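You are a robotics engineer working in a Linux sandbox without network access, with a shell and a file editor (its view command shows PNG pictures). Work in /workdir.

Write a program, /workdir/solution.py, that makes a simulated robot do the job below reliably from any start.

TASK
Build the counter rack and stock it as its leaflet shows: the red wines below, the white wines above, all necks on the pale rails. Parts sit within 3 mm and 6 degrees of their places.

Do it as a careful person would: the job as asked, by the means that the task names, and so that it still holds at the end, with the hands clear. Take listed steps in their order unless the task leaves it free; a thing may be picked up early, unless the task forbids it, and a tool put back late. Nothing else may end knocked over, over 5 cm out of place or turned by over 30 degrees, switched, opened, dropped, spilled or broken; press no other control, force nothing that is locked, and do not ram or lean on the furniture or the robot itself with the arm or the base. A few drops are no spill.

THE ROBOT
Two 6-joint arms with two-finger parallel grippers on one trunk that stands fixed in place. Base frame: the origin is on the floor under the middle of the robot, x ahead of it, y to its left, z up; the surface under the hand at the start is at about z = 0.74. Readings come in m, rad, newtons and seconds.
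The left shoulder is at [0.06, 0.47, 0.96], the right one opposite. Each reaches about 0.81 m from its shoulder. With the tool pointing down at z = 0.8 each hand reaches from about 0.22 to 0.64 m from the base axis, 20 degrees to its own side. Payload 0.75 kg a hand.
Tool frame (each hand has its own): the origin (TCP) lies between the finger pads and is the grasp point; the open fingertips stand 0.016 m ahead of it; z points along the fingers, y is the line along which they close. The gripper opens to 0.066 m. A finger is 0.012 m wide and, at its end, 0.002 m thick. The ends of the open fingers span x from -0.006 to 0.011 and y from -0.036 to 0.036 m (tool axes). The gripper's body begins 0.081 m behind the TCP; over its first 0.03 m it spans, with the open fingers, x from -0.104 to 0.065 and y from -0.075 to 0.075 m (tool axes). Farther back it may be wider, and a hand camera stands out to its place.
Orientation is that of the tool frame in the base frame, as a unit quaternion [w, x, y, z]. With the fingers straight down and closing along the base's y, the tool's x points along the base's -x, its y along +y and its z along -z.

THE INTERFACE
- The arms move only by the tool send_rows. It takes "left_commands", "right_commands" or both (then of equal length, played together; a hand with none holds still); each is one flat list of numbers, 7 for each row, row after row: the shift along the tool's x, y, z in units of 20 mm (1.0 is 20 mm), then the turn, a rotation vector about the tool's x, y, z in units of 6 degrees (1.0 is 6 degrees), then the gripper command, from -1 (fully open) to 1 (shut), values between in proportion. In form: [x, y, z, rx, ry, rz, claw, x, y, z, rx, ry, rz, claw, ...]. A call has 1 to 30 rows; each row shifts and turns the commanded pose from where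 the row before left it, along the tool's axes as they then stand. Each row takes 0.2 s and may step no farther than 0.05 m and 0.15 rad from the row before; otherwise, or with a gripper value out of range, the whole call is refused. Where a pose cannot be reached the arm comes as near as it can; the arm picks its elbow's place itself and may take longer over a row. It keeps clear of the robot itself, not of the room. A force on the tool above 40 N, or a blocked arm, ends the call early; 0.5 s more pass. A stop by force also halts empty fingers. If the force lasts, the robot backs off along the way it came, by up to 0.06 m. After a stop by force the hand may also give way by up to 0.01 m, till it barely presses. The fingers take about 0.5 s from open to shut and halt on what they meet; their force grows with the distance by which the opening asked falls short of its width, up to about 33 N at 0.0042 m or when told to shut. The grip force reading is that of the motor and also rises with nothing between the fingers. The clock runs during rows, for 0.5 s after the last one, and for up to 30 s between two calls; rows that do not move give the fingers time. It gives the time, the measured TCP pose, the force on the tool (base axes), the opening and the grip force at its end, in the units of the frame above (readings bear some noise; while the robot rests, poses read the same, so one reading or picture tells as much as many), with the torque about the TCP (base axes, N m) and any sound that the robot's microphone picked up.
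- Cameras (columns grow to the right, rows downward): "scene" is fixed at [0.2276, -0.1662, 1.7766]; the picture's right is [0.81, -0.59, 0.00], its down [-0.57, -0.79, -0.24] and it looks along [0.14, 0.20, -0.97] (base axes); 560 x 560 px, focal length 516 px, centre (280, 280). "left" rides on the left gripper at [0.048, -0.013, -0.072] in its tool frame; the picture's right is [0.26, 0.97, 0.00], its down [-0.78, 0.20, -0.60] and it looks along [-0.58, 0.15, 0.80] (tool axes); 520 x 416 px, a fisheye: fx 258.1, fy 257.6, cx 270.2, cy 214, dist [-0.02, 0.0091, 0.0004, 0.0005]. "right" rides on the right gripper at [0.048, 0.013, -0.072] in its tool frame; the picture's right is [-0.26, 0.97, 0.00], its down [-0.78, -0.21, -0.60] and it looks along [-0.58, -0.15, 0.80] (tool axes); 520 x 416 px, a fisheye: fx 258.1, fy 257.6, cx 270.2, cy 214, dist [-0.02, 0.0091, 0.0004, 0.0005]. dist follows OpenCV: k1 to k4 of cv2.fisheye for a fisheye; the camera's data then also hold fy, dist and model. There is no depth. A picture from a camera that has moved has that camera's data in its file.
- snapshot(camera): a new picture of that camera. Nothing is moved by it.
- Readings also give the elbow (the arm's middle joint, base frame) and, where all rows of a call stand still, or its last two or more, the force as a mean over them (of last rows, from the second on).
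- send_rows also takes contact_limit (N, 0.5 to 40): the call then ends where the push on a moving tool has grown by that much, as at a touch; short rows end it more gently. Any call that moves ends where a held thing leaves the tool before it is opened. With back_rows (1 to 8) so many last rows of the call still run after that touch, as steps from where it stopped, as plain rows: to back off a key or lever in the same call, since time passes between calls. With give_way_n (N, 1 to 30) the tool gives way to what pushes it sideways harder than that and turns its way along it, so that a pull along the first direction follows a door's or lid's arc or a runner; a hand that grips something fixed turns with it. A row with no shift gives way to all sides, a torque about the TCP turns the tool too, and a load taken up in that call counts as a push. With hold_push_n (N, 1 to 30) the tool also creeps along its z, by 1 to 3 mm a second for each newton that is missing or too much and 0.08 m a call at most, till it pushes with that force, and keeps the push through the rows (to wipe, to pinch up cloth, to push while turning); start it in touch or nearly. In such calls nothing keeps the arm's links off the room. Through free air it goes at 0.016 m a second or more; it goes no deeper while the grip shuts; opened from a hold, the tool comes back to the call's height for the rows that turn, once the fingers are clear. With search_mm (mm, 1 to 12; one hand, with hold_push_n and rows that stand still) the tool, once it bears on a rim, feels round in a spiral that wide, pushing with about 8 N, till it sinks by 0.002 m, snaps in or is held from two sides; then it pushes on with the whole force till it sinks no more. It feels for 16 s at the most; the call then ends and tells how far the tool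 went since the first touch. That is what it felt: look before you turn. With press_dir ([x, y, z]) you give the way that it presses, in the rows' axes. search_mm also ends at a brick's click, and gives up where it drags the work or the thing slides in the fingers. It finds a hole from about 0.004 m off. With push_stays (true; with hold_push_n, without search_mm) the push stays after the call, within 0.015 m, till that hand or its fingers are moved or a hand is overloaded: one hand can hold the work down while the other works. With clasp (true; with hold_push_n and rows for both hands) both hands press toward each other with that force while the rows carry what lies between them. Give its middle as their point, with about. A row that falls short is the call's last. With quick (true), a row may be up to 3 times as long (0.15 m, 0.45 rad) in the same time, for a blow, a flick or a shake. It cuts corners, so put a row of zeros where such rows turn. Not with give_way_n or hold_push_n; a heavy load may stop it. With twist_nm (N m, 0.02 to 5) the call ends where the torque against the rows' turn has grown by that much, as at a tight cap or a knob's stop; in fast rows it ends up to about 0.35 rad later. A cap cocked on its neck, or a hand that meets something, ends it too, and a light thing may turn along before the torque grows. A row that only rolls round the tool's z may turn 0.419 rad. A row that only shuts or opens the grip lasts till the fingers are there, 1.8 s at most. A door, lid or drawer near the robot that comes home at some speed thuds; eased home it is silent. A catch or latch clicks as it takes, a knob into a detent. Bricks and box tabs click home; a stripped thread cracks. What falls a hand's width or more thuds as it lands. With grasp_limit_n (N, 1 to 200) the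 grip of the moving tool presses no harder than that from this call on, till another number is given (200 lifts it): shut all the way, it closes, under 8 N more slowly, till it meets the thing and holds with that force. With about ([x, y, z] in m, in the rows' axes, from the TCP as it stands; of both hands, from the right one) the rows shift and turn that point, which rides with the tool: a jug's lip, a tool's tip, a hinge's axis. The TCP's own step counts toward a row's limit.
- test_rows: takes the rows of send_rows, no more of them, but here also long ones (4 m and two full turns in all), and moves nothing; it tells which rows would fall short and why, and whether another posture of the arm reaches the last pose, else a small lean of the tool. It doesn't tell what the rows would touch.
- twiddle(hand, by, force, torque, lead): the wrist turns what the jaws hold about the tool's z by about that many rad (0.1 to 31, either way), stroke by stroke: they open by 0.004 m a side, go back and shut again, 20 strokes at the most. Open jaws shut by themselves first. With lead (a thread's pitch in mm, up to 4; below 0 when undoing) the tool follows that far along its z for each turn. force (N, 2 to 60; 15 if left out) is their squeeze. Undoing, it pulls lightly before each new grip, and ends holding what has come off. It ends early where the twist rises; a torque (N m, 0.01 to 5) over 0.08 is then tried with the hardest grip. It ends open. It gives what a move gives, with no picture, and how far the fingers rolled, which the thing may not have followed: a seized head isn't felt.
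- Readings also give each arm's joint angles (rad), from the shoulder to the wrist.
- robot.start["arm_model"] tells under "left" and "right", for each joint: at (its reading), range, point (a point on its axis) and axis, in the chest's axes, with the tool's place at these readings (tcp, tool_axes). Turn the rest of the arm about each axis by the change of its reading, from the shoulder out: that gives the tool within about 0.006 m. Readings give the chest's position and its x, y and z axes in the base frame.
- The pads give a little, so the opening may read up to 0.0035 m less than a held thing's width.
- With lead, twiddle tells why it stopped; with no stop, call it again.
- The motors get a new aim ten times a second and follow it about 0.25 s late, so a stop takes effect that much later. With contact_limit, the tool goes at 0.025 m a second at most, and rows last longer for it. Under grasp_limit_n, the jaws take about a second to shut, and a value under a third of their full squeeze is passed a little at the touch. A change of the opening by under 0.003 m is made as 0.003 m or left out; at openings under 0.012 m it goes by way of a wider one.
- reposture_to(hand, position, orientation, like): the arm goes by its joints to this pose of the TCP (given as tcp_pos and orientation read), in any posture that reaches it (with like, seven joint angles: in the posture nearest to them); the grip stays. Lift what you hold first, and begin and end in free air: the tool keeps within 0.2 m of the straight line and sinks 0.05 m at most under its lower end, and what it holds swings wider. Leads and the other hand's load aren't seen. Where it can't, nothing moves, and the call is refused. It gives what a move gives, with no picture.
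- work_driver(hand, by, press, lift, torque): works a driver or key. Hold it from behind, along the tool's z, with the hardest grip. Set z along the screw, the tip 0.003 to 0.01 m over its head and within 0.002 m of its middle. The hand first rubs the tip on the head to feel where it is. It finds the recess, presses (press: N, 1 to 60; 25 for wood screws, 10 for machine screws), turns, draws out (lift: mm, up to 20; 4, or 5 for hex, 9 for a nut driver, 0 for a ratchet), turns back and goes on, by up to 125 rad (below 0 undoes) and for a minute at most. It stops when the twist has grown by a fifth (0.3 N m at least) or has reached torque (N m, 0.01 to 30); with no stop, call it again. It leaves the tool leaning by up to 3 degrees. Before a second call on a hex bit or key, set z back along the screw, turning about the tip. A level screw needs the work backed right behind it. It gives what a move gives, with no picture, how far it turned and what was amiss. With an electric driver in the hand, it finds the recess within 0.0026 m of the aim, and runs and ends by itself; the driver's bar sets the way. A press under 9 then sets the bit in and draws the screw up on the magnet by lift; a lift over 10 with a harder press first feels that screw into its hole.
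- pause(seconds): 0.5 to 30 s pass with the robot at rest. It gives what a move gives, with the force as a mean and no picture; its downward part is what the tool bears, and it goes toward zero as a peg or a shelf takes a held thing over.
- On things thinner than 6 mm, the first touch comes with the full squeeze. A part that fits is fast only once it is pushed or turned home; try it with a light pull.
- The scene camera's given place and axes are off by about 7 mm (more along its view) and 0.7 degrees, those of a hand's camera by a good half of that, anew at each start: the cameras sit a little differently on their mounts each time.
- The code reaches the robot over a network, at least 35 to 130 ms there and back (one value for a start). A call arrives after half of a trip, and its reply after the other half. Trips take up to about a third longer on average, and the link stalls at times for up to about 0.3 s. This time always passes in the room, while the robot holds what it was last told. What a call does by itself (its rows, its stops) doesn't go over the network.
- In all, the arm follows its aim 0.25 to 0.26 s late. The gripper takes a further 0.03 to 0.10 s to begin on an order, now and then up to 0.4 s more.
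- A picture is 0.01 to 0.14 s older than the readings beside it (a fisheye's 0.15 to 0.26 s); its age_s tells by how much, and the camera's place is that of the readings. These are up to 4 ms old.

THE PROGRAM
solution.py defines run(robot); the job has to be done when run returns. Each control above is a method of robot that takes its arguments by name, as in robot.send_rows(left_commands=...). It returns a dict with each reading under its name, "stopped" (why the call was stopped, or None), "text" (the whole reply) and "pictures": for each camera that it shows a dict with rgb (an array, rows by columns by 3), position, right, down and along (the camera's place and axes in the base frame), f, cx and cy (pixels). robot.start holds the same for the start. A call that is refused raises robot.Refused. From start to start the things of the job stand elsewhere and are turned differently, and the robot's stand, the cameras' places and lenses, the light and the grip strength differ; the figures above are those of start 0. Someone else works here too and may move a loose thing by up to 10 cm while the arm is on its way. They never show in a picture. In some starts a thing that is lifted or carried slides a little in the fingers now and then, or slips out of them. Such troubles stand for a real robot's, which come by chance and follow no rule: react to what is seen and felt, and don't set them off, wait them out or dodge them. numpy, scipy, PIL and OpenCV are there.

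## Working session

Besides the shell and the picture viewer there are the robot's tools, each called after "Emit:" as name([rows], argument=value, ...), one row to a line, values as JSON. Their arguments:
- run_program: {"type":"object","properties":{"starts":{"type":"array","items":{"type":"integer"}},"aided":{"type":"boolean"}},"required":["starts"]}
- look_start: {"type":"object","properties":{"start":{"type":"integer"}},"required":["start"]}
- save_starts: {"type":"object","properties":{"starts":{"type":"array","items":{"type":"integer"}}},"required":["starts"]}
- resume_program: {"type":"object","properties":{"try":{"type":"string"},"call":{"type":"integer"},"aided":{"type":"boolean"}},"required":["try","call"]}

Start 0 reads:
t: 0.0
left_tcp_pos: [0.3785, 0.1744, 0.9996]
left_orientation: [-0.007, 0.001, 1.0, 0.004]
left_force: [-0.5, 0.6, -0.3]
left_ft_torque: [-0.04, -0.03, -0.03]
left_grip_width: 0.066
left_gripper_force: 0.1
left_joint angles: [0.747, 0.278, 0.0, 1.401, 0.003, 1.478, 0.744]
left_elbow: [0.162, 0.3753, 1.2319]
right_tcp_pos: [0.3313, -0.119, 1.0039]
right_orientation: [-0.005, 0.0, 1.0, -0.007]
right_force: [0.4, -0.3, -0.4]
right_ft_torque: [0.04, -0.03, 0.0]
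right_grip_width: 0.066
right_gripper_force: 0.0
right_joint angles: [0.913, 0.309, 0.0, 1.342, 0.0, 1.508, 0.913]
right_elbow: [0.1509, -0.353, 1.2279]
chest position: [0.0002, 0.0001, 0.96]
chest axes: [[1.0, 0.0004, 0.0], [-0.0004, 1.0, 0.0], [0.0, 0.0, 1.0]]
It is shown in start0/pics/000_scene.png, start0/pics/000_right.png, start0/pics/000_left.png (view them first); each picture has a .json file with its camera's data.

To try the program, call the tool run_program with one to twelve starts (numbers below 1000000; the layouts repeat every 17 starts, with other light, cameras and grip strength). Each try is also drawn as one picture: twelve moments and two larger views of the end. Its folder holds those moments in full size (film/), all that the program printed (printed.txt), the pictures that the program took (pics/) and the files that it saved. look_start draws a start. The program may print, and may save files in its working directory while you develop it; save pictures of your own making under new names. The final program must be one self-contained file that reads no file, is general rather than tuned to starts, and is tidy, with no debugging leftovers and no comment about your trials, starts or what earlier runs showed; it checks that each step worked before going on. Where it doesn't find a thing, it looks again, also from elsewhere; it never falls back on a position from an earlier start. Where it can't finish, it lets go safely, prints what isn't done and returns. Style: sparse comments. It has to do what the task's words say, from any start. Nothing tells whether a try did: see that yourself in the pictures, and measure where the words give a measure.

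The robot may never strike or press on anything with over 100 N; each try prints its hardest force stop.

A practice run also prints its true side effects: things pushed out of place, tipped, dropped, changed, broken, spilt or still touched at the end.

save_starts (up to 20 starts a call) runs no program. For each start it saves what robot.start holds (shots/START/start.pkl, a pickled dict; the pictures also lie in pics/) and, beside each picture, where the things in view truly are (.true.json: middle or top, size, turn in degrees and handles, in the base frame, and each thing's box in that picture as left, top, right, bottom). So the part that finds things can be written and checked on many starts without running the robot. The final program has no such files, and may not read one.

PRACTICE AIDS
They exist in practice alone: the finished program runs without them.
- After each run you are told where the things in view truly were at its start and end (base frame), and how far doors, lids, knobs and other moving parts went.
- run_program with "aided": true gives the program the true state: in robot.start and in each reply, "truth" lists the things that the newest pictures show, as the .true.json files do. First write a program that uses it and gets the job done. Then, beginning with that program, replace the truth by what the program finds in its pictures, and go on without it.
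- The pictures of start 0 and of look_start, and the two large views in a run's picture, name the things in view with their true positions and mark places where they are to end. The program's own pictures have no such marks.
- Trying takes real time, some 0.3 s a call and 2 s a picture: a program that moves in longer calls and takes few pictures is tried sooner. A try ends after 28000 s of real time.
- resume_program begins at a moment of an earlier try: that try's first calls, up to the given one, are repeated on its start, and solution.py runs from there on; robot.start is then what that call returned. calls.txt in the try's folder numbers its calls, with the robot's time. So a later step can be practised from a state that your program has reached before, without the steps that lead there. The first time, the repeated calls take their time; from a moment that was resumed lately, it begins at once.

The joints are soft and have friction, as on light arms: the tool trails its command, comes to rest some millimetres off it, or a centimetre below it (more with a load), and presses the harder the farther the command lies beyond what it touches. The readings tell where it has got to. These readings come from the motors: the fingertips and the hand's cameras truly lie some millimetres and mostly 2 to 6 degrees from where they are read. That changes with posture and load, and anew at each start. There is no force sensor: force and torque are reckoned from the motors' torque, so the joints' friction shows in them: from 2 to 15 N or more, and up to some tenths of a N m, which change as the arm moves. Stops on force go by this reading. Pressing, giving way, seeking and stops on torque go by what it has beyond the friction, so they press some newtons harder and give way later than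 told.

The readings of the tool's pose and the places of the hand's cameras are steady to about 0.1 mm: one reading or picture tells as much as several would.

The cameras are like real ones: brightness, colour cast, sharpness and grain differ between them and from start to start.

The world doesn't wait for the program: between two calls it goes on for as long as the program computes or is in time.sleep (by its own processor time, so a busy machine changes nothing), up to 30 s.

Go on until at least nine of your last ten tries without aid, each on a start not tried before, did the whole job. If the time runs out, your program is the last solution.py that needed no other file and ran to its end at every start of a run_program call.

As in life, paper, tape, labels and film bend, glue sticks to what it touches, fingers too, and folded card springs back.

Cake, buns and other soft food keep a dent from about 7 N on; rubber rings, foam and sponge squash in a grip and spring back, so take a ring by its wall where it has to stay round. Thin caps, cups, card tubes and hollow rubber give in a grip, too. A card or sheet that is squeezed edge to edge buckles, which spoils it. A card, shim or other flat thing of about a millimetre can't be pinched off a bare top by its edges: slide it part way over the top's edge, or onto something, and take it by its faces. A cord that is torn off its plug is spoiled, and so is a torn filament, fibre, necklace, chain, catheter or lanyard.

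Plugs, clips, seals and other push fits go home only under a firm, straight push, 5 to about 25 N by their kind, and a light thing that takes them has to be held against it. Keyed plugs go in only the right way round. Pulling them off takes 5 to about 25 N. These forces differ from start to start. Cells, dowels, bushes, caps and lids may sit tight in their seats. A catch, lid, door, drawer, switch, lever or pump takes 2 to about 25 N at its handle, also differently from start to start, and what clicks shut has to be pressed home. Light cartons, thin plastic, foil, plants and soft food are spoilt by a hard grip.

```bash
cd /workdir; ls -laR . | head -50; cat start0/pics/*.json; nproc; free -g; python3 -V
```

```text
.:
total 16
drwxr-xr-x  4 agent agent 4096 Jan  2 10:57 .
drwxr-xr-x 22 root  root  4096 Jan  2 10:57 ..
drwxr-xr-x  2 agent agent 4096 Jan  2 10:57 pics
drwxr-xr-x  3 agent agent 4096 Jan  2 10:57 start0

./pics:
total 8
drwxr-xr-x 2 agent agent 4096 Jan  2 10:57 .
drwxr-xr-x 4 agent agent 4096 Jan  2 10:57 ..

./start0:
total 12
drwxr-xr-x 3 agent agent 4096 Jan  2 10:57 .
drwxr-xr-x 4 agent agent 4096 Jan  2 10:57 ..
drwxr-xr-x 2 agent agent 4096 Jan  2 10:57 pics

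./start0/pics:
total 1128
drwxr-xr-x 2 agent agent   4096 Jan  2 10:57 .
drwxr-xr-x 3 agent agent   4096 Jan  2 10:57 ..
-rw-r--r-- 1 agent agent    272 Jan  1  1970 000_left.json
-rw-r--r-- 1 agent agent 287125 Jan  1  1970 000_left.png
-rw-r--r-- 1 agent agent    271 Jan  1  1970 000_right.json
-rw-r--r-- 1 agent agent 358541 Jan  1  1970 000_right.png
-rw-r--r-- 1 agent agent    198 Jan  1  1970 000_scene.json
-rw-r--r-- 1 agent agent 479484 Jan  1  1970 000_scene.png
{"position": [0.3312, 0.1611, 1.0725], "right": [-0.2539, 0.9671, 0.0121], "down": [0.7832, 0.1983, 0.5893], "along": [0.5676, 0.1592, -0.8078], "f": 258.1, "cx": 270.2, "cy": 214.0, "fy": 257.6, "dist": [-0.02, 0.0091, 0.0004, 0.0005], "model": "fisheye", "age_s": 0.177}{"position": [0.2853, -0.106, 1.0771], "right": [0.2552, 0.9667, -0.0166], "down": [0.7811, -0.196, 0.5929], "along": [0.57, -0.1642, -0.8051], "f": 258.1, "cx": 270.2, "cy": 214.0, "fy": 257.6, "dist": [-0.02, 0.0091, 0.0004, 0.0005], "model": "fisheye", "age_s": 0.177}{"position": [0.2276, -0.1662, 1.7766], "right": [0.811, -0.5851, 0.0], "down": [-0.5675, -0.7865, -0.2437], "along": [0.1426, 0.1976, -0.9699], "f": 515.5, "cx": 280.0, "cy": 280.0, "age_s": 0.047}2
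               total        used        free      shared  buff/cache   available
Mem:               3           0           3           0           0           3
Swap:              0           0           0
Python 3.13.15
```

View /workdir/start0/pics/000_scene.png

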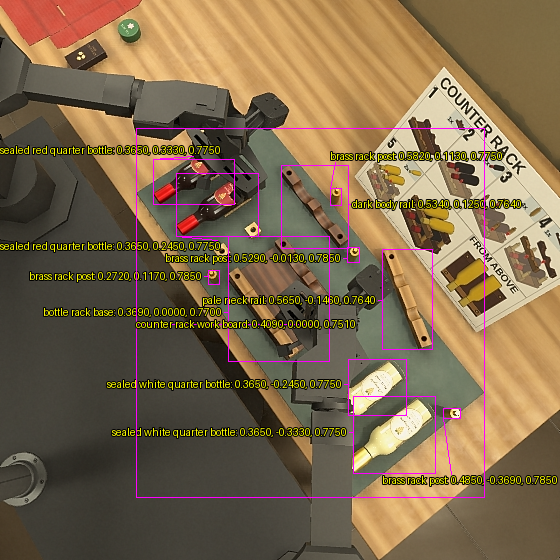

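View /workdir/start0/pics/000_left.png

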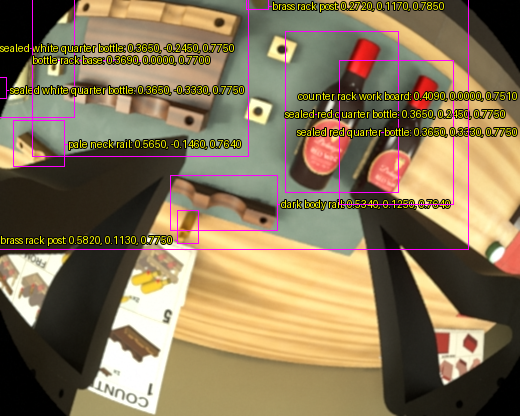

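View /workdir/start0/pics/000_right.png

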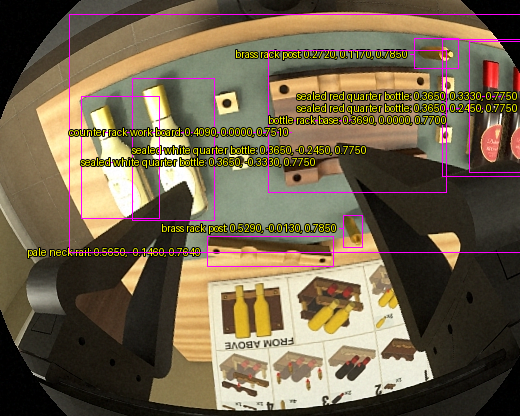

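Emit:
save_starts(starts=[0,1,2,3,4,5,6,7,8,9,10,11,12,13,14,15,16])

```text
shots/0: start.pkl, pics/000_scene.true.json, pics/000_right.true.json, pics/000_left.true.json
shots/1: start.pkl, pics/000_scene.true.json, pics/000_right.true.json, pics/000_left.true.json
shots/2: start.pkl, pics/000_scene.true.json, pics/000_right.true.json, pics/000_left.true.json
shots/3: start.pkl, pics/000_scene.true.json, pics/000_right.true.json, pics/000_left.true.json
shots/4: start.pkl, pics/000_scene.true.json, pics/000_right.true.json, pics/000_left.true.json
shots/5: start.pkl, pics/000_scene.true.json, pics/000_right.true.json, pics/000_left.true.json
shots/6: start.pkl, pics/000_scene.true.json, pics/000_right.true.json, pics/000_left.true.json
shots/7: start.pkl, pics/000_scene.true.json, pics/000_right.true.json, pics/000_left.true.json
shots/8: start.pkl, pics/000_scene.true.json, pics/000_right.true.json, pics/000_left.true.json
shots/9: start.pkl, pics/000_scene.true.json, pics/000_right.true.json, pics/000_left.true.json
shots/10: start.pkl, pics/000_scene.true.json, pics/000_right.true.json, pics/000_left.true.json
shots/11: start.pkl, pics/000_scene.true.json, pics/000_right.true.json, pics/000_left.true.json
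shots/12: start.pkl, pics/000_scene.true.json, pics/000_right.true.json, pics/000_left.true.json
shots/13: start.pkl, pics/000_scene.true.json, pics/000_right.true.json, pics/000_left.true.json
shots/14: start.pkl, pics/000_scene.true.json, pics/000_right.true.json, pics/000_left.true.json
shots/15: start.pkl, pics/000_scene.true.json, pics/000_right.true.json, pics/000_left.true.json
shots/16: start.pkl, pics/000_scene.true.json, pics/000_right.true.json, pics/000_left.true.json
```

```bash
cd /workdir; ls -R shots/0; cat shots/0/pics/000_scene.true.json; echo; python3 -c "
import pickle
d=pickle.load(open('shots/0/start.pkl','rb'))
for k,v in d.items():
    if k=='pictures':
        for kk,vv in v.items(): print(kk,{a:(b if a!='rgb' else b.shape) for a,b in vv.items()})
    else: print(k,':',v)
"; pip list 2>/dev/null
```

```text
shots/0:
pics
start.pkl

shots/0/pics:
000_left.json
000_left.png
000_left.true.json
000_right.json
000_right.png
000_right.true.json
000_scene.json
000_scene.png
000_scene.true.json
{"time_s": 0.0, "things": [{"name": "brass rack post", "centre": [0.272, 0.117, 0.785], "size": [0.018, 0.018, 0.071], "yaw": -86.0, "tilt": 0, "foot_top_z": [0.75, 0.821], "box": [208, 270, 219, 284]}, {"name": "brass rack post", "centre": [0.485, -0.369, 0.785], "size": [0.018, 0.018, 0.071], "yaw": 18.0, "tilt": 0, "foot_top_z": [0.75, 0.821], "box": [443, 408, 460, 418]}, {"name": "brass rack post", "centre": [0.582, 0.113, 0.775], "size": [0.018, 0.018, 0.071], "yaw": 65.0, "tilt": 0, "foot_top_z": [0.74, 0.811], "box": [330, 188, 341, 205]}, {"name": "brass rack post", "centre": [0.529, -0.013, 0.785], "size": [0.018, 0.018, 0.071], "yaw": 148.0, "tilt": 0, "foot_top_z": [0.75, 0.821], "box": [347, 247, 359, 262]}, {"name": "pale neck rail", "centre": [0.565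, -0.146, 0.764], "size": [0.208, 0.022, 0.028], "yaw": -108.0, "tilt": 0, "foot_top_z": [0.75, 0.778], "box": [382, 249, 432, 349]}, {"name": "dark body rail", "centre": [0.534, 0.125, 0.764], "size": [0.208, 0.022, 0.028], "yaw": -90.0, "tilt": 0, "foot_top_z": [0.75, 0.778], "box": [281, 165, 348, 248]}, {"name": "sealed red quarter bottle", "centre": [0.365, 0.245, 0.775], "size": [0.051, 0.051, 0.188], "yaw": 90.0, "tilt": 90, "foot_top_z": [0.75, 0.801], "box": [176, 173, 258, 236]}, {"name": "sealed red quarter bottle", "centre": [0.365, 0.333, 0.775], "size": [0.051, 0.051, 0.188], "yaw": 90.0, "tilt": 90, "foot_top_z": [0.75, 0.801], "box": [153, 159, 234, 204]}, {"name": "sealed white quarter bottle", "centre": [0.365, -0.245, 0.775], "size": [0.051, 0.051, 0.188], "yaw": 90.0, "tilt": 90, "foot_top_z": [0.75, 0.801], "box": [348, 359, 406, 415]}, {"name": "sealed white quarter bottle", "centre": [0.365, -0.333, 0.775], "size": [0.051, 0.051, 0.188], "yaw": 90.0, "tilt": 90, "foot_top_z": [0.75, 0.801], "box": [353, 396, 435, 473]}, {"name": "bottle rack base", "centre": [0.369, 0.0, 0.77], "size": [0.208, 0.15, 0.04], "yaw": -90.0, "tilt": 0, "foot_top_z": [0.75, 0.79], "box": [228, 236, 329, 361]}, {"name": "counter rack work board", "centre": [0.409, 0.0, 0.751], "size": [0.77, 0.33, 0.022], "yaw": -90.0, "tilt": 0, "foot_top_z": [0.74, 0.762], "box": [136, 128, 484, 497]}]}
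stopped : None
text : t: 0.0
left_tcp_pos: [0.3785, 0.1744, 0.9996]
left_orientation: [-0.007, 0.001, 1.0, 0.004]
left_force: [-0.5, 0.6, -0.3]
left_ft_torque: [-0.04, -0.03, -0.03]
left_grip_width: 0.066
left_gripper_force: 0.1
left_joint angles: [0.747, 0.278, 0.0, 1.401, 0.003, 1.478, 0.744]
left_elbow: [0.162, 0.3753, 1.2319]
right_tcp_pos: [0.3313, -0.119, 1.0039]
right_orientation: [-0.005, 0.0, 1.0, -0.007]
right_force: [0.4, -0.3, -0.4]
right_ft_torque: [0.04, -0.03, 0.0]
right_grip_width: 0.066
right_gripper_force: 0.0
right_joint angles: [0.913, 0.309, 0.0, 1.342, 0.0, 1.508, 0.913]
right_elbow: [0.1509, -0.353, 1.2279]
chest position: [0.0002, 0.0001, 0.96]
chest axes: [[1.0, 0.0004, 0.0], [-0.0004, 1.0, 0.0], [0.0, 0.0, 1.0]]
t : 0.0
left_tcp_pos : [0.3785, 0.1744, 0.9996]
left_orientation : [-0.007, 0.001, 1.0, 0.004]
left_force : [-0.5, 0.6, -0.3]
left_ft_torque : [-0.04, -0.03, -0.03]
left_grip_width : 0.066
left_gripper_force : 0.1
left_joint angles : [0.747, 0.278, 0.0, 1.401, 0.003, 1.478, 0.744]
left_elbow : [0.162, 0.3753, 1.2319]
right_tcp_pos : [0.3313, -0.119, 1.0039]
right_orientation : [-0.005, 0.0, 1.0, -0.007]
right_force : [0.4, -0.3, -0.4]
right_ft_torque : [0.04, -0.03, 0.0]
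right_grip_width : 0.066
right_gripper_force : 0.0
right_joint angles : [0.913, 0.309, 0.0, 1.342, 0.0, 1.508, 0.913]
right_elbow : [0.1509, -0.353, 1.2279]
chest position : [0.0002, 0.0001, 0.96]
chest axes : [[1.0, 0.0004, 0.0], [-0.0004, 1.0, 0.0], [0.0, 0.0, 1.0]]
scene {'position': array([ 0.2276, -0.1662,  1.7766]), 'right': array([ 0.811 , -0.5851,  0.    ]), 'down': array([-0.5675, -0.7865, -0.2437]), 'along': array([ 0.1426,  0.1976, -0.9699]), 'f': 515.5, 'cx': 280.0, 'cy': 280.0, 'age_s': 0.047, 'rgb': (560, 560, 3)}
right {'position': array([ 0.2853, -0.106 ,  1.0771]), 'right': array([ 0.2552,  0.9667, -0.0166]), 'down': array([ 0.7811, -0.196 ,  0.5929]), 'along': array([ 0.57  , -0.1642, -0.8051]), 'f': 258.1, 'cx': 270.2, 'cy': 214.0, 'fy': 257.6, 'dist': array([-0.02  ,  0.0091,  0.0004,  0.0005]), 'model': 'fisheye', 'age_s': 0.177, 'rgb': (416, 520, 3)}
left {'position': array([0.3312, 0.1611, 1.0725]), 'right': array([-0.2539,  0.9671,  0.0121]), 'down': array([0.7832, 0.1983, 0.5893]), 'along': array([ 0.5676,  0.1592, -0.8078]), 'f': 258.1, 'cx': 270.2, 'cy': 214.0, 'fy': 257.6, 'dist': array([-0.02  ,  0.0091,  0.0004,  0.0005]), 'model': 'fisheye', 'age_s': 0.177, 'rgb': (416, 520, 3)}
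arm_model : {'left': {'at': [0.74718, 0.27838, 0.0, 1.4015, 0.00262, 1.47829, 0.74299], 'range': [[-3.05433, 3.05433], [-1.81514, 1.22173], [0.0, 0.0], [0.03491, 3.10669], [-3.05433, 3.05433], [-1.8326, 2.19911], [-3.05433, 3.05433]], 'point': [[0.06, 0.47, -0.048], [0.06, 0.47, 0.0], [0.06, 0.47, 0.0], [0.1625, 0.3751, 0.2721], [0.3083, 0.24, 0.2503], [0.3813, 0.1724, 0.2394], [0.3798, 0.1734, 0.1347]], 'axis': [[0.0, 0.0, -1.0], [0.6796, 0.7336, 0.0], [0.0, 0.0, 0.0], [0.6796, 0.7336, 0.0], [-0.7293, 0.6755, 0.1089], [0.6794, 0.7338, -0.0027], [0.014, -0.0094, 0.9999]], 'slides': [False, False, False, False, False, False, False], 'tcp': [0.3785, 0.1743, 0.0397], 'tool_axes': [[-0.9999, 0.003, 0.0133], [0.0031, 1.0, 0.0093], [-0.0132, 0.0094, -0.9999]]}, 'right': {'at': [0.91281, 0.30927, 0.0, 1.34233, -0.00035, 1.50814, 0.91246], 'range': [[-3.05433, 3.05433], [-1.81514, 1.22173], [0.0, 0.0], [0.03491, 3.10669], [-3.05433, 3.05433], [-1.8326, 2.19911], [-3.05433, 3.05433]], 'point': [[0.06, -0.47, -0.0481], [0.06, -0.47, 0.0], [0.06, -0.47, 0.0], [0.1505, -0.3529, 0.2676], [0.2724, -0.1951, 0.2515], [0.3334, -0.1163, 0.2434], [0.3323, -0.1178, 0.1387]], 'axis': [[0.0, 0.0, 1.0], [-0.7912, 0.6115, 0.0], [0.0, 0.0, 0.0], [-0.7912, 0.6115, 0.0], [0.6095, 0.7886, -0.0807], [-0.7912, 0.6115, -0.0004], [-0.0108, -0.0146, -0.9998]], 'slides': [False, False, False, False, False, False, False], 'tcp': [0.3313, -0.1192, 0.0437], 'tool_axes': [[-1.0, 0.0005, 0.01], [0.0004, 0.9999, -0.0146], [-0.01, -0.0146, -0.9998]]}}
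```

View /workdir/v/a.png

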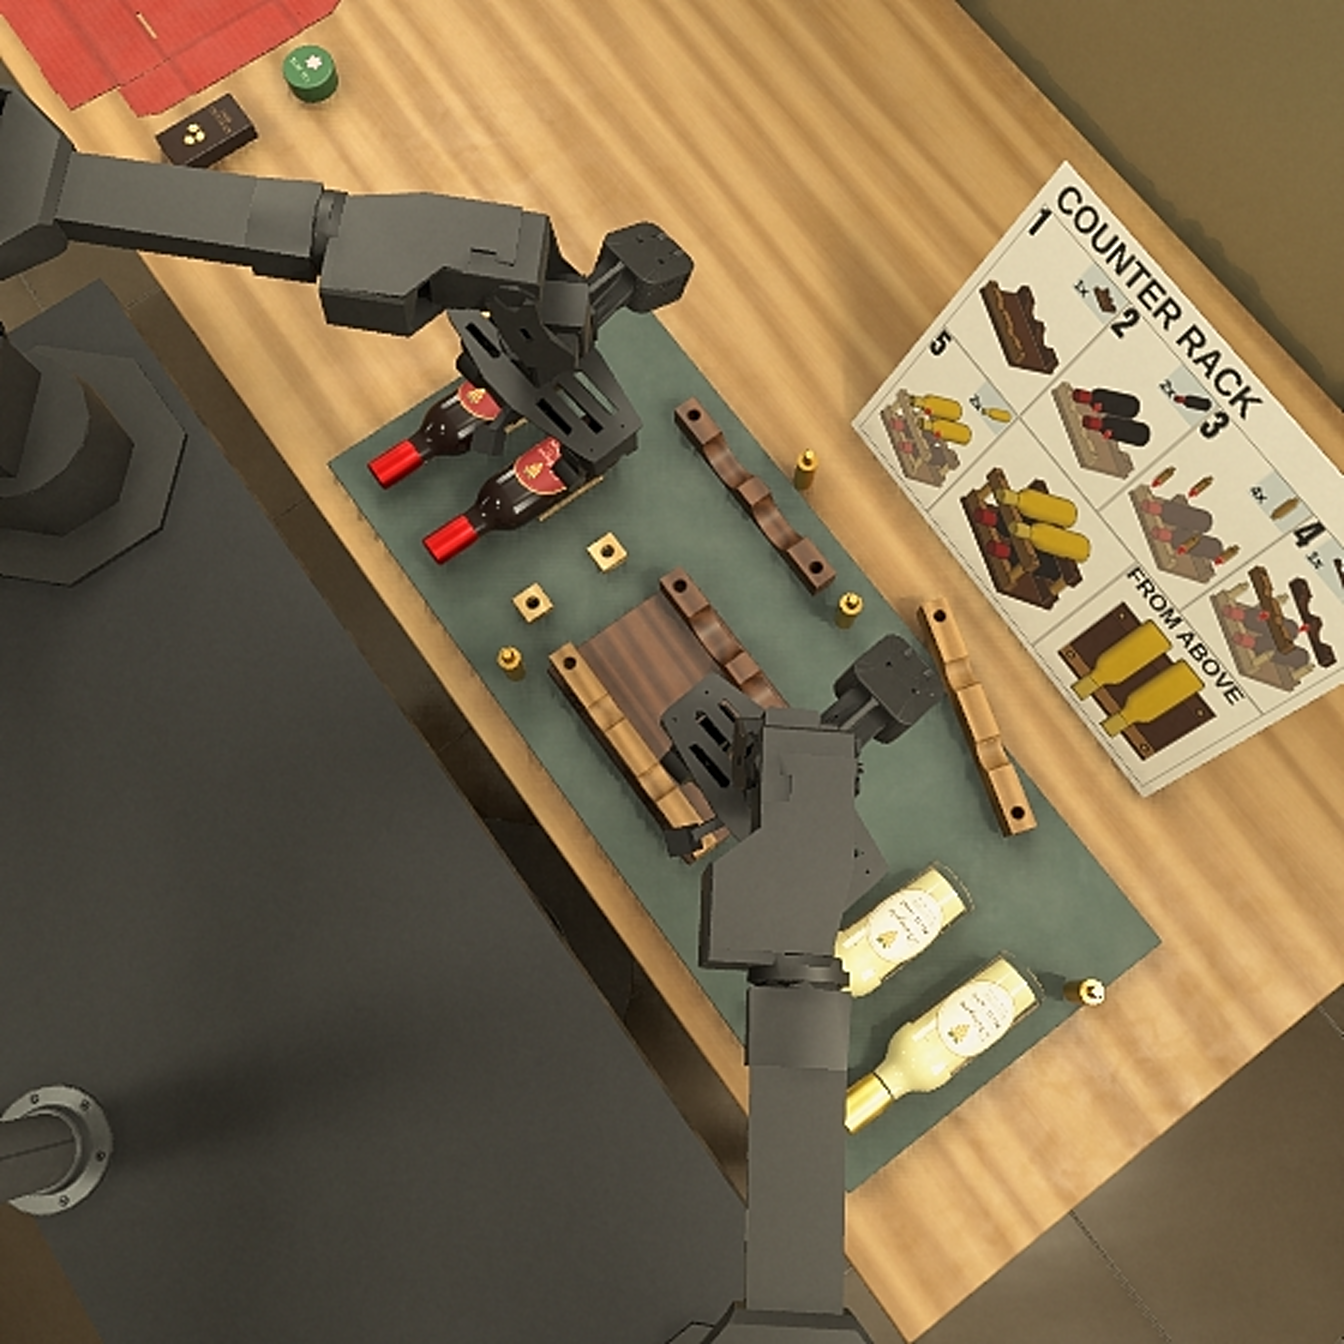

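View /workdir/v/b.png

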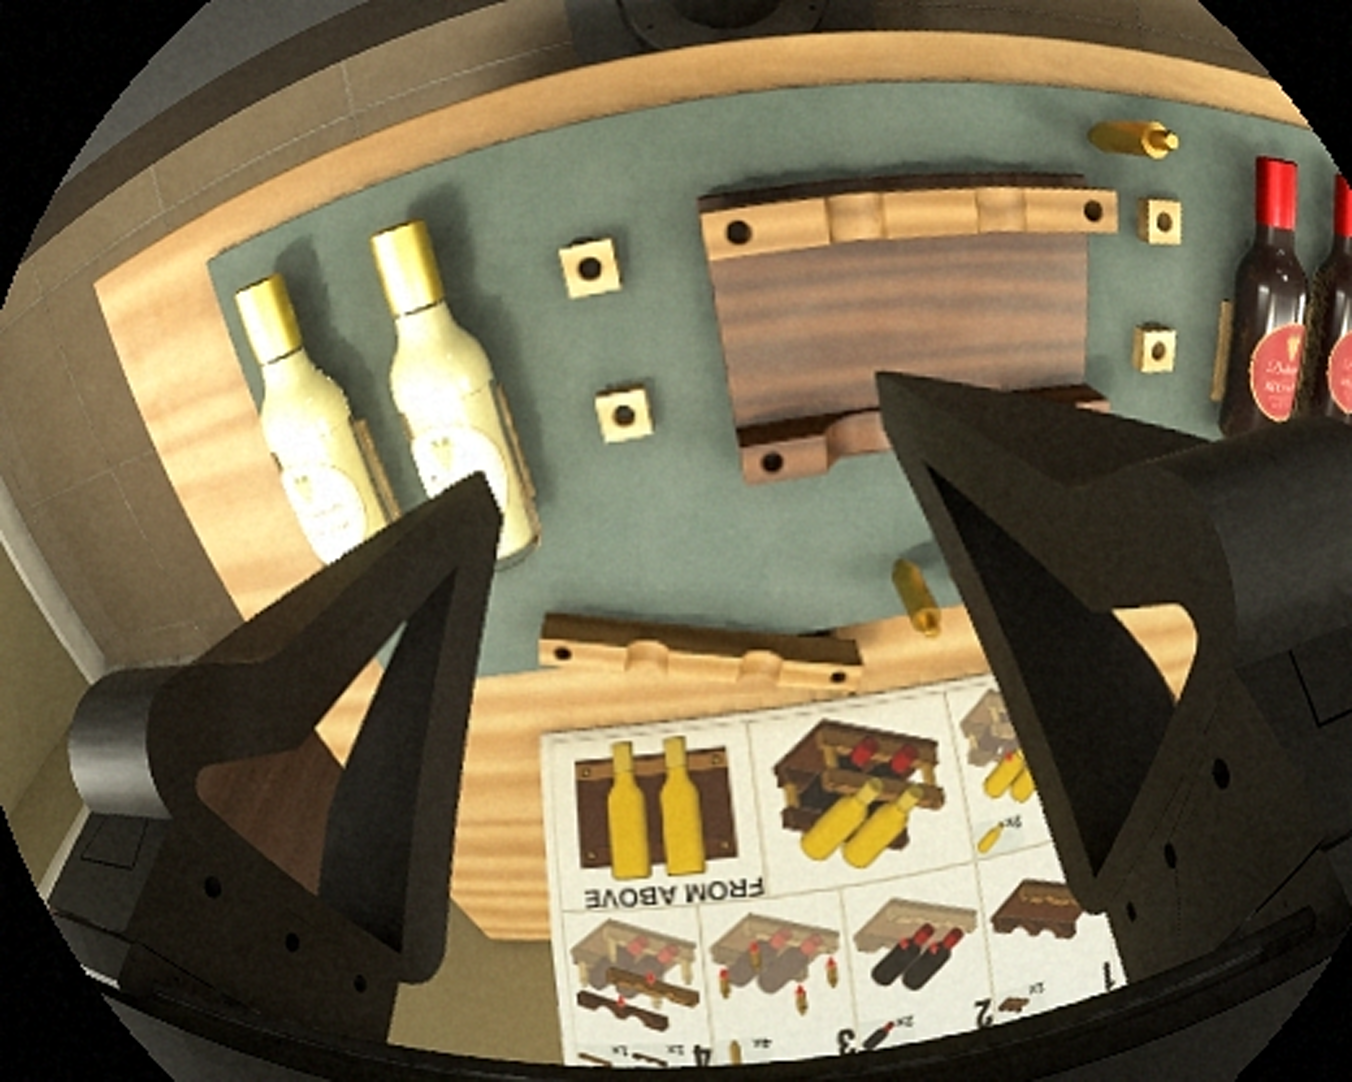

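View /workdir/v/c.png

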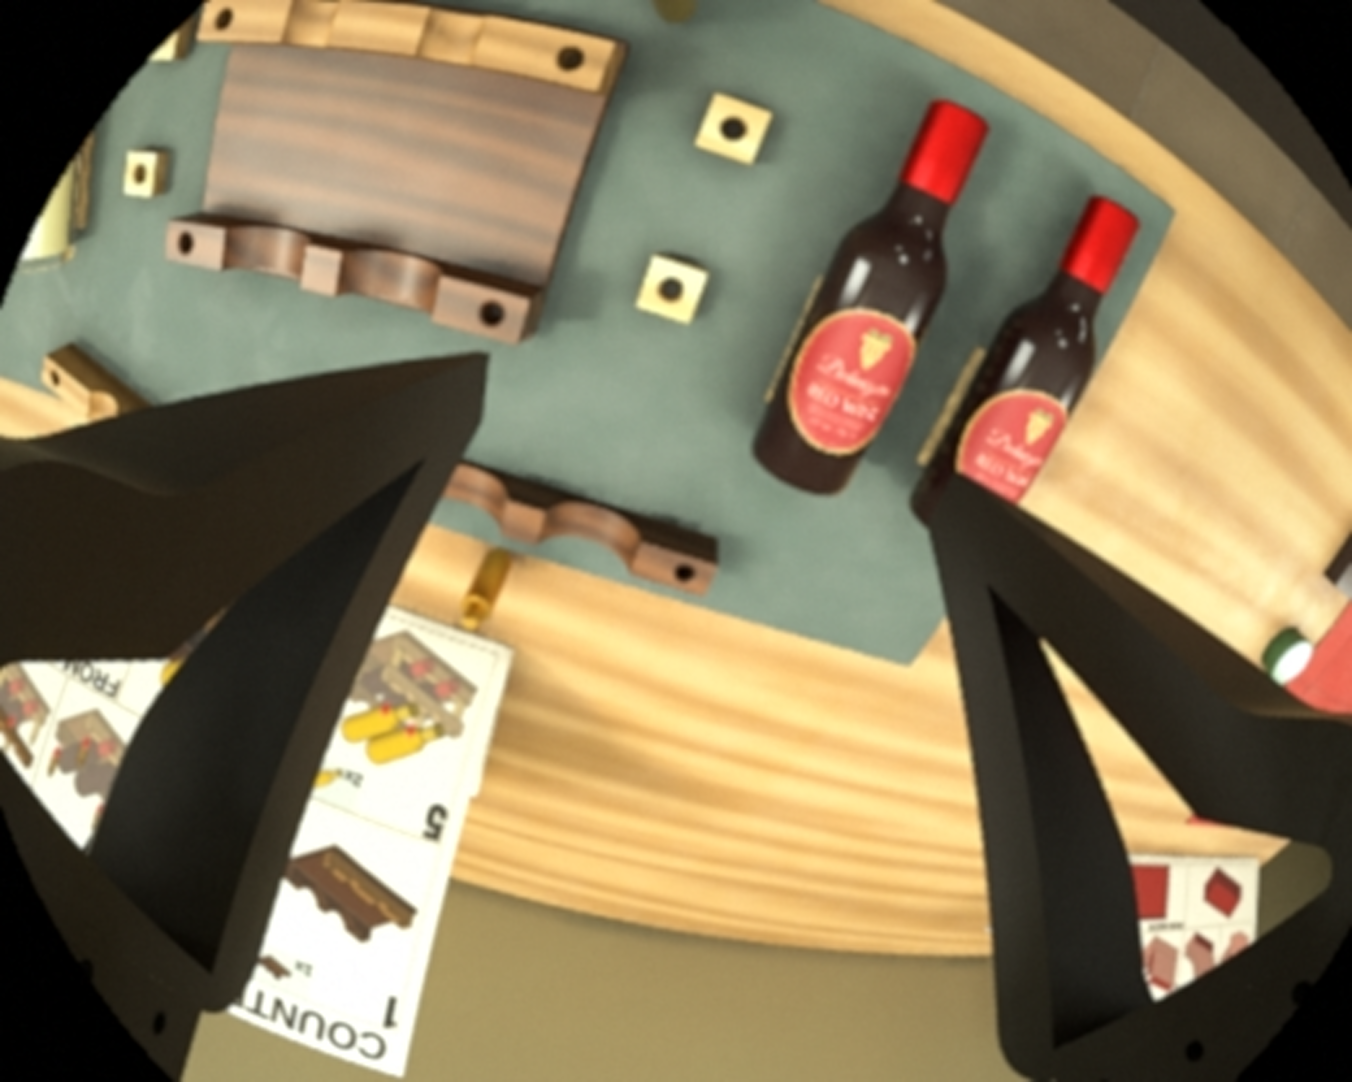

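```bash
cd /workdir; python3 -c "
import json
for s in range(17):
    print('---',s)
    seen={}
    for c in ['scene','left','right']:
        for t in json.load(open(f'shots/{s}/pics/000_{c}.true.json'))['things']:
            seen[(t['name'],tuple(t['centre']))]=t
    for t in seen.values(): print('  ',t['name'],t['centre'],t['size'],t['yaw'],t['tilt'],t['foot_top_z'])
" | head -130
python3 -c "
import cv2,numpy as np
ims=[cv2.imread(f'shots/{s}/pics/000_scene.png') for s in range(17)]
print([i.shape for i in ims])
for k in range(3):
    sub=ims[1+k*6:7+k*6]
    while len(sub)<6: sub.append(np.zeros_like(ims[0]))
    cv2.imwrite(f'v/m{k}.png',np.vstack([np.hstack(sub[:3]),np.hstack(sub[3:])]))
"
```

```text
--- 0
   brass rack post [0.272, 0.117, 0.785] [0.018, 0.018, 0.071] -86.0 0 [0.75, 0.821]
   brass rack post [0.485, -0.369, 0.785] [0.018, 0.018, 0.071] 18.0 0 [0.75, 0.821]
   brass rack post [0.582, 0.113, 0.775] [0.018, 0.018, 0.071] 65.0 0 [0.74, 0.811]
   brass rack post [0.529, -0.013, 0.785] [0.018, 0.018, 0.071] 148.0 0 [0.75, 0.821]
   pale neck rail [0.565, -0.146, 0.764] [0.208, 0.022, 0.028] -108.0 0 [0.75, 0.778]
   dark body rail [0.534, 0.125, 0.764] [0.208, 0.022, 0.028] -90.0 0 [0.75, 0.778]
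   sealed red quarter bottle [0.365, 0.245, 0.775] [0.051, 0.051, 0.188] 90.0 90 [0.75, 0.801]
   sealed red quarter bottle [0.365, 0.333, 0.775] [0.051, 0.051, 0.188] 90.0 90 [0.75, 0.801]
   sealed white quarter bottle [0.365, -0.245, 0.775] [0.051, 0.051, 0.188] 90.0 90 [0.75, 0.801]
   sealed white quarter bottle [0.365, -0.333, 0.775] [0.051, 0.051, 0.188] 90.0 90 [0.75, 0.801]
   bottle rack base [0.369, 0.0, 0.77] [0.208, 0.15, 0.04] -90.0 0 [0.75, 0.79]
   counter rack work board [0.409, 0.0, 0.751] [0.77, 0.33, 0.022] -90.0 0 [0.74, 0.762]
--- 1
   brass rack post [0.494, 0.045, 0.785] [0.018, 0.018, 0.071] -85.0 0 [0.75, 0.821]
   brass rack post [0.525, -0.128, 0.785] [0.018, 0.018, 0.071] 118.0 0 [0.75, 0.821]
   brass rack post [0.391, 0.293, 0.775] [0.018, 0.018, 0.071] -27.0 0 [0.74, 0.811]
   brass rack post [0.386, -0.287, 0.785] [0.018, 0.018, 0.071] 99.0 0 [0.75, 0.821]
   pale neck rail [0.658, -0.201, 0.751] [0.208, 0.022, 0.028] -96.0 90 [0.74, 0.762]
   dark body rail [0.56, 0.118, 0.764] [0.208, 0.022, 0.028] -96.0 0 [0.75, 0.778]
   sealed red quarter bottle [0.415, 0.145, 0.775] [0.051, 0.051, 0.188] 90.0 90 [0.75, 0.801]
   sealed red quarter bottle [0.415, 0.233, 0.775] [0.051, 0.051, 0.188] 90.0 90 [0.75, 0.801]
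   sealed white quarter bottle [0.415, -0.345, 0.775] [0.051, 0.051, 0.188] 90.0 90 [0.75, 0.801]
   sealed white quarter bottle [0.415, -0.433, 0.775] [0.051, 0.051, 0.188] 90.0 90 [0.75, 0.801]
   bottle rack base [0.419, -0.1, 0.77] [0.208, 0.15, 0.04] -90.0 0 [0.75, 0.79]
   counter rack work board [0.459, -0.1, 0.751] [0.77, 0.33, 0.022] -90.0 0 [0.74, 0.762]
--- 2
   brass rack post [0.265, -0.104, 0.785] [0.018, 0.018, 0.071] -17.0 0 [0.75, 0.821]
   brass rack post [0.36, -0.295, 0.785] [0.018, 0.018, 0.071] -77.0 0 [0.75, 0.821]
   brass rack post [0.569, -0.088, 0.785] [0.018, 0.018, 0.071] 31.0 0 [0.75, 0.821]
   brass rack post [0.501, -0.481, 0.785] [0.018, 0.018, 0.071] -153.0 0 [0.75, 0.821]
   pale neck rail [0.562, -0.327, 0.764] [0.208, 0.022, 0.028] 95.0 0 [0.75, 0.778]
   dark body rail [0.534, -0.025, 0.764] [0.208, 0.022, 0.028] -90.0 0 [0.75, 0.778]
   sealed red quarter bottle [0.365, 0.095, 0.775] [0.051, 0.051, 0.188] 90.0 90 [0.75, 0.801]
   sealed red quarter bottle [0.365, 0.183, 0.775] [0.051, 0.051, 0.188] 90.0 90 [0.75, 0.801]
   sealed white quarter bottle [0.365, -0.395, 0.775] [0.051, 0.051, 0.188] 90.0 90 [0.75, 0.801]
   sealed white quarter bottle [0.365, -0.483, 0.775] [0.051, 0.051, 0.188] 90.0 90 [0.75, 0.801]
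   bottle rack base [0.369, -0.15, 0.77] [0.208, 0.15, 0.04] -90.0 0 [0.75, 0.79]
   counter rack work board [0.409, -0.15, 0.751] [0.77, 0.33, 0.022] -90.0 0 [0.74, 0.762]
   counter rack leaflet [0.77, -0.05, 0.873] [0.42, 0.193, 0.265] -105.0 0 [0.74, 1.005]
--- 3
   brass rack post [0.598, 0.184, 0.785] [0.018, 0.018, 0.071] 130.0 0 [0.75, 0.821]
   brass rack post [0.586, -0.413, 0.785] [0.018, 0.018, 0.071] -38.0 0 [0.75, 0.821]
   brass rack post [0.361, -0.187, 0.785] [0.018, 0.018, 0.071] -8.0 0 [0.75, 0.821]
   brass rack post [0.351, -0.044, 0.785] [0.018, 0.018, 0.071] -156.0 0 [0.75, 0.821]
   pale neck rail [0.634, -0.225, 0.764] [0.208, 0.022, 0.028] -90.0 0 [0.75, 0.778]
   dark body rail [0.634, 0.025, 0.764] [0.208, 0.022, 0.028] -90.0 0 [0.75, 0.778]
   sealed red quarter bottle [0.465, 0.145, 0.775] [0.051, 0.051, 0.188] 90.0 90 [0.75, 0.801]
   sealed red quarter bottle [0.465, 0.233, 0.775] [0.051, 0.051, 0.188] 90.0 90 [0.75, 0.801]
   sealed white quarter bottle [0.465, -0.345, 0.775] [0.051, 0.051, 0.188] 90.0 90 [0.75, 0.801]
   sealed white quarter bottle [0.465, -0.433, 0.775] [0.051, 0.051, 0.188] 90.0 90 [0.75, 0.801]
   bottle rack base [0.469, -0.1, 0.77] [0.208, 0.15, 0.04] -90.0 0 [0.75, 0.79]
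   counter rack work board [0.509, -0.1, 0.751] [0.77, 0.33, 0.022] -90.0 0 [0.74, 0.762]
--- 4
   brass rack post [0.287, 0.014, 0.775] [0.018, 0.018, 0.071] 54.0 0 [0.74, 0.811]
   brass rack post [0.471, 0.095, 0.785] [0.018, 0.018, 0.071] 12.0 0 [0.75, 0.821]
   brass rack post [0.401, 0.132, 0.785] [0.018, 0.018, 0.071] -89.0 0 [0.75, 0.821]
   brass rack post [0.514, -0.217, 0.785] [0.018, 0.018, 0.071] 41.0 0 [0.75, 0.821]
   pale neck rail [0.568, -0.26, 0.764] [0.208, 0.022, 0.028] 93.0 0 [0.75, 0.778]
   dark body rail [0.601, 0.149, 0.764] [0.208, 0.022, 0.028] 108.0 0 [0.75, 0.778]
   sealed red quarter bottle [0.415, 0.195, 0.775] [0.051, 0.051, 0.188] 90.0 90 [0.75, 0.801]
   sealed red quarter bottle [0.415, 0.283, 0.775] [0.051, 0.051, 0.188] 90.0 90 [0.75, 0.801]
   sealed white quarter bottle [0.415, -0.295, 0.775] [0.051, 0.051, 0.188] 90.0 90 [0.75, 0.801]
   sealed white quarter bottle [0.415, -0.383, 0.775] [0.051, 0.051, 0.188] 90.0 90 [0.75, 0.801]
   bottle rack base [0.419, -0.05, 0.77] [0.208, 0.15, 0.04] -90.0 0 [0.75, 0.79]
   counter rack work board [0.459, -0.05, 0.751] [0.77, 0.33, 0.022] -90.0 0 [0.74, 0.762]
--- 5
   brass rack post [0.386, 0.321, 0.749] [0.018, 0.018, 0.071] 173.0 90 [0.736, 0.761]
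   brass rack post [0.499, -0.061, 0.785] [0.018, 0.018, 0.071] -108.0 0 [0.75, 0.821]
   brass rack post [0.476, 0.047, 0.785] [0.018, 0.018, 0.071] 136.0 0 [0.75, 0.821]
   brass rack post [0.433, -0.265, 0.785] [0.018, 0.018, 0.071] -105.0 0 [0.75, 0.821]
   pale neck rail [0.56, -0.198, 0.764] [0.208, 0.022, 0.028] -112.0 0 [0.75, 0.778]
   dark body rail [0.532, 0.188, 0.764] [0.208, 0.022, 0.028] 75.0 0 [0.75, 0.778]
   sealed red quarter bottle [0.365, 0.145, 0.775] [0.051, 0.051, 0.188] 90.0 90 [0.75, 0.801]
   sealed red quarter bottle [0.365, 0.233, 0.775] [0.051, 0.051, 0.188] 90.0 90 [0.75, 0.801]
   sealed white quarter bottle [0.365, -0.345, 0.775] [0.051, 0.051, 0.188] 90.0 90 [0.75, 0.801]
   sealed white quarter bottle [0.365, -0.433, 0.775] [0.051, 0.051, 0.188] 90.0 90 [0.75, 0.801]
   bottle rack base [0.369, -0.1, 0.77] [0.208, 0.15, 0.04] -90.0 0 [0.75, 0.79]
   counter rack work board [0.409, -0.1, 0.751] [0.77, 0.33, 0.022] -90.0 0 [0.74, 0.762]
--- 6
   brass rack post [0.537, 0.329, 0.785] [0.018, 0.018, 0.071] -44.0 0 [0.75, 0.821]
   brass rack post [0.286, -0.002, 0.775] [0.018, 0.018, 0.071] -156.0 0 [0.74, 0.811]
   brass rack post [0.37, -0.14, 0.785] [0.018, 0.018, 0.071] 24.0 0 [0.75, 0.821]
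   brass rack post [0.637, -0.166, 0.775] [0.018, 0.018, 0.071] 108.0 0 [0.74, 0.811]
   pale neck rail [0.584, -0.125, 0.764] [0.208, 0.022, 0.028] -90.0 0 [0.75, 0.778]
   dark body rail [0.64, 0.028, 0.76] [0.208, 0.022, 0.028] 95.0 18 [0.74, 0.779]
   sealed red quarter bottle [0.415, 0.245, 0.775] [0.051, 0.051, 0.188] 90.0 90 [0.75, 0.801]
   sealed red quarter bottle [0.415, 0.333, 0.775] [0.051, 0.051, 0.188] 90.0 90 [0.75, 0.801]
   sealed white quarter bottle [0.415, -0.245, 0.775] [0.051, 0.051, 0.188] 90.0 90 [0.75, 0.801]
   sealed white quarter bottle [0.415, -0.333, 0.775] [0.051, 0.051, 0.188] 90.0 90 [0.75, 0.801]
   bottle rack base [0.419, 0.0, 0.77] [0.208, 0.15, 0.04] -90.0 0 [0.75, 0.79]
   counter rack work board [0.459, 0.0, 0.751] [0.77, 0.33, 0.022] -90.0 0 [0.74, 0.762]
--- 7
   brass rack post [0.27, -0.07, 0.785] [0.018, 0.018, 0.071] -159.0 0 [0.75, 0.821]
   brass rack post [0.5, -0.279, 0.785] [0.018, 0.018, 0.071] -174.0 0 [0.75, 0.821]
   brass rack post [0.266, -0.169, 0.785] [0.018, 0.018, 0.071] 2.0 0 [0.75, 0.821]
   brass rack post [0.49, -0.026, 0.785] [0.018, 0.018, 0.071] 12.0 0 [0.75, 0.821]
   pale neck rail [0.582, -0.354, 0.763] [0.208, 0.022, 0.028] -65.0 10 [0.74, 0.786]
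   dark body rail [0.581, -0.042, 0.762] [0.208, 0.022, 0.028] 100.0 18 [0.74, 0.785]
   sealed red quarter bottle [0.365, 0.095, 0.775] [0.051, 0.051, 0.188] 90.0 90 [0.75, 0.801]
   sealed red quarter bottle [0.365, 0.183, 0.775] [0.051, 0.051, 0.188] 90.0 90 [0.75, 0.801]
   sealed white quarter bottle [0.365, -0.395, 0.775] [0.051, 0.051, 0.188] 90.0 90 [0.75, 0.801]
   sealed white quarter bottle [0.365, -0.483, 0.775] [0.051, 0.051, 0.188] 90.0 90 [0.75, 0.801]
   bottle rack base [0.369, -0.15, 0.77] [0.208, 0.15, 0.04] -90.0 0 [0.75, 0.79]
   counter rack work board [0.409, -0.15, 0.751] [0.77, 0.33, 0.022] -90.0 0 [0.74, 0.762]
--- 8
   brass rack post [0.598, 0.026, 0.752] [0.018, 0.018, 0.071] -62.0 97 [0.736, 0.767]
   brass rack post [0.428, -0.399, 0.775] [0.018, 0.018, 0.071] -103.0 0 [0.74, 0.811]
   brass rack post [0.533, -0.074, 0.785] [0.018, 0.018, 0.071] -153.0 0 [0.75, 0.821]
   brass rack post [0.485, -0.142, 0.785] [0.018, 0.018, 0.071] -171.0 0 [0.75, 0.821]
   pale neck rail [0.543, -0.228, 0.764] [0.208, 0.022, 0.028] 86.0 0 [0.75, 0.778]
   dark body rail [0.55, 0.139, 0.764] [0.208, 0.022, 0.028] 95.0 0 [0.75, 0.778]
   sealed red quarter bottle [0.365, 0.245, 0.775] [0.051, 0.051, 0.188] 90.0 90 [0.75, 0.801]
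   sealed red quarter bottle [0.365, 0.333, 0.775] [0.051, 0.051, 0.188] 90.0 90 [0.75, 0.801]
   sealed white quarter bottle [0.365, -0.245, 0.775] [0.051, 0.051, 0.188] 90.0 90 [0.75, 0.801]
   sealed white quarter bottle [0.365, -0.333, 0.775] [0.051, 0.051, 0.188] 90.0 90 [0.75, 0.801]
   bottle rack base [0.369, 0.0, 0.77] [0.208, 0.15, 0.04] -90.0 0 [0.75, 0.79]
   counter rack work board [0.409, 0.0, 0.751] [0.77, 0.33, 0.022] -90.0 0 [0.74, 0.762]
   counter rack leaflet [0.738, 0.058, 0.873] [0.42, 0.193, 0.265] -98.0 0 [0.74, 1.005]
--- 9
   brass rack post [0.438, 0.137, 0.785] [0.018, 0.018, 0.071] -108.0 0 [0.75, 0.821]
   brass rack post [0.47, -0.122, 0.785] [0.018, 0.018, 0.071] 77.0 0 [0.75, 0.821]
   brass rack post [0.279, 0.082, 0.785] [0.018, 0.018, 0.071] 129.0 0 [0.75, 0.821]
   brass rack post [0.498, -0.396, 0.785] [0.018, 0.018, 0.071] 41.0 0 [0.75, 0.821]
   pale neck rail [0.534, -0.175, 0.764] [0.208, 0.022, 0.028] -90.0 0 [0.75, 0.778]
   dark body rail [0.555, 0.062, 0.764] [0.208, 0.022, 0.028] -70.0 0 [0.75, 0.778]
   sealed red quarter bottle [0.365, 0.195, 0.775] [0.051, 0.051, 0.188] 90.0 90 [0.75, 0.801]
   sealed red quarter bottle [0.365, 0.283, 0.775] [0.051, 0.051, 0.188] 90.0 90 [0.75, 0.801]
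   sealed white quarter bottle [0.365, -0.295, 0.775] [0.051, 0.051, 0.188] 90.0 90 [0.75, 0.801]
   sealed white quarter bottle [0.365, -0.383, 0.775] [0.051, 0.051, 0.188] 90.0 90 [0.75, 0.801]
[(560, 560, 3), (560, 560, 3), (560, 560, 3), (560, 560, 3), (560, 560, 3), (560, 560, 3), (560, 560, 3), (560, 560, 3), (560, 560, 3), (560, 560, 3), (560, 560, 3), (560, 560, 3), (560, 560, 3), (560, 560, 3), (560, 560, 3), (560, 560, 3), (560, 560, 3)]Exception ignored on flushing sys.stdout:
BrokenPipeError: [Errno 32] Broken pipe
```

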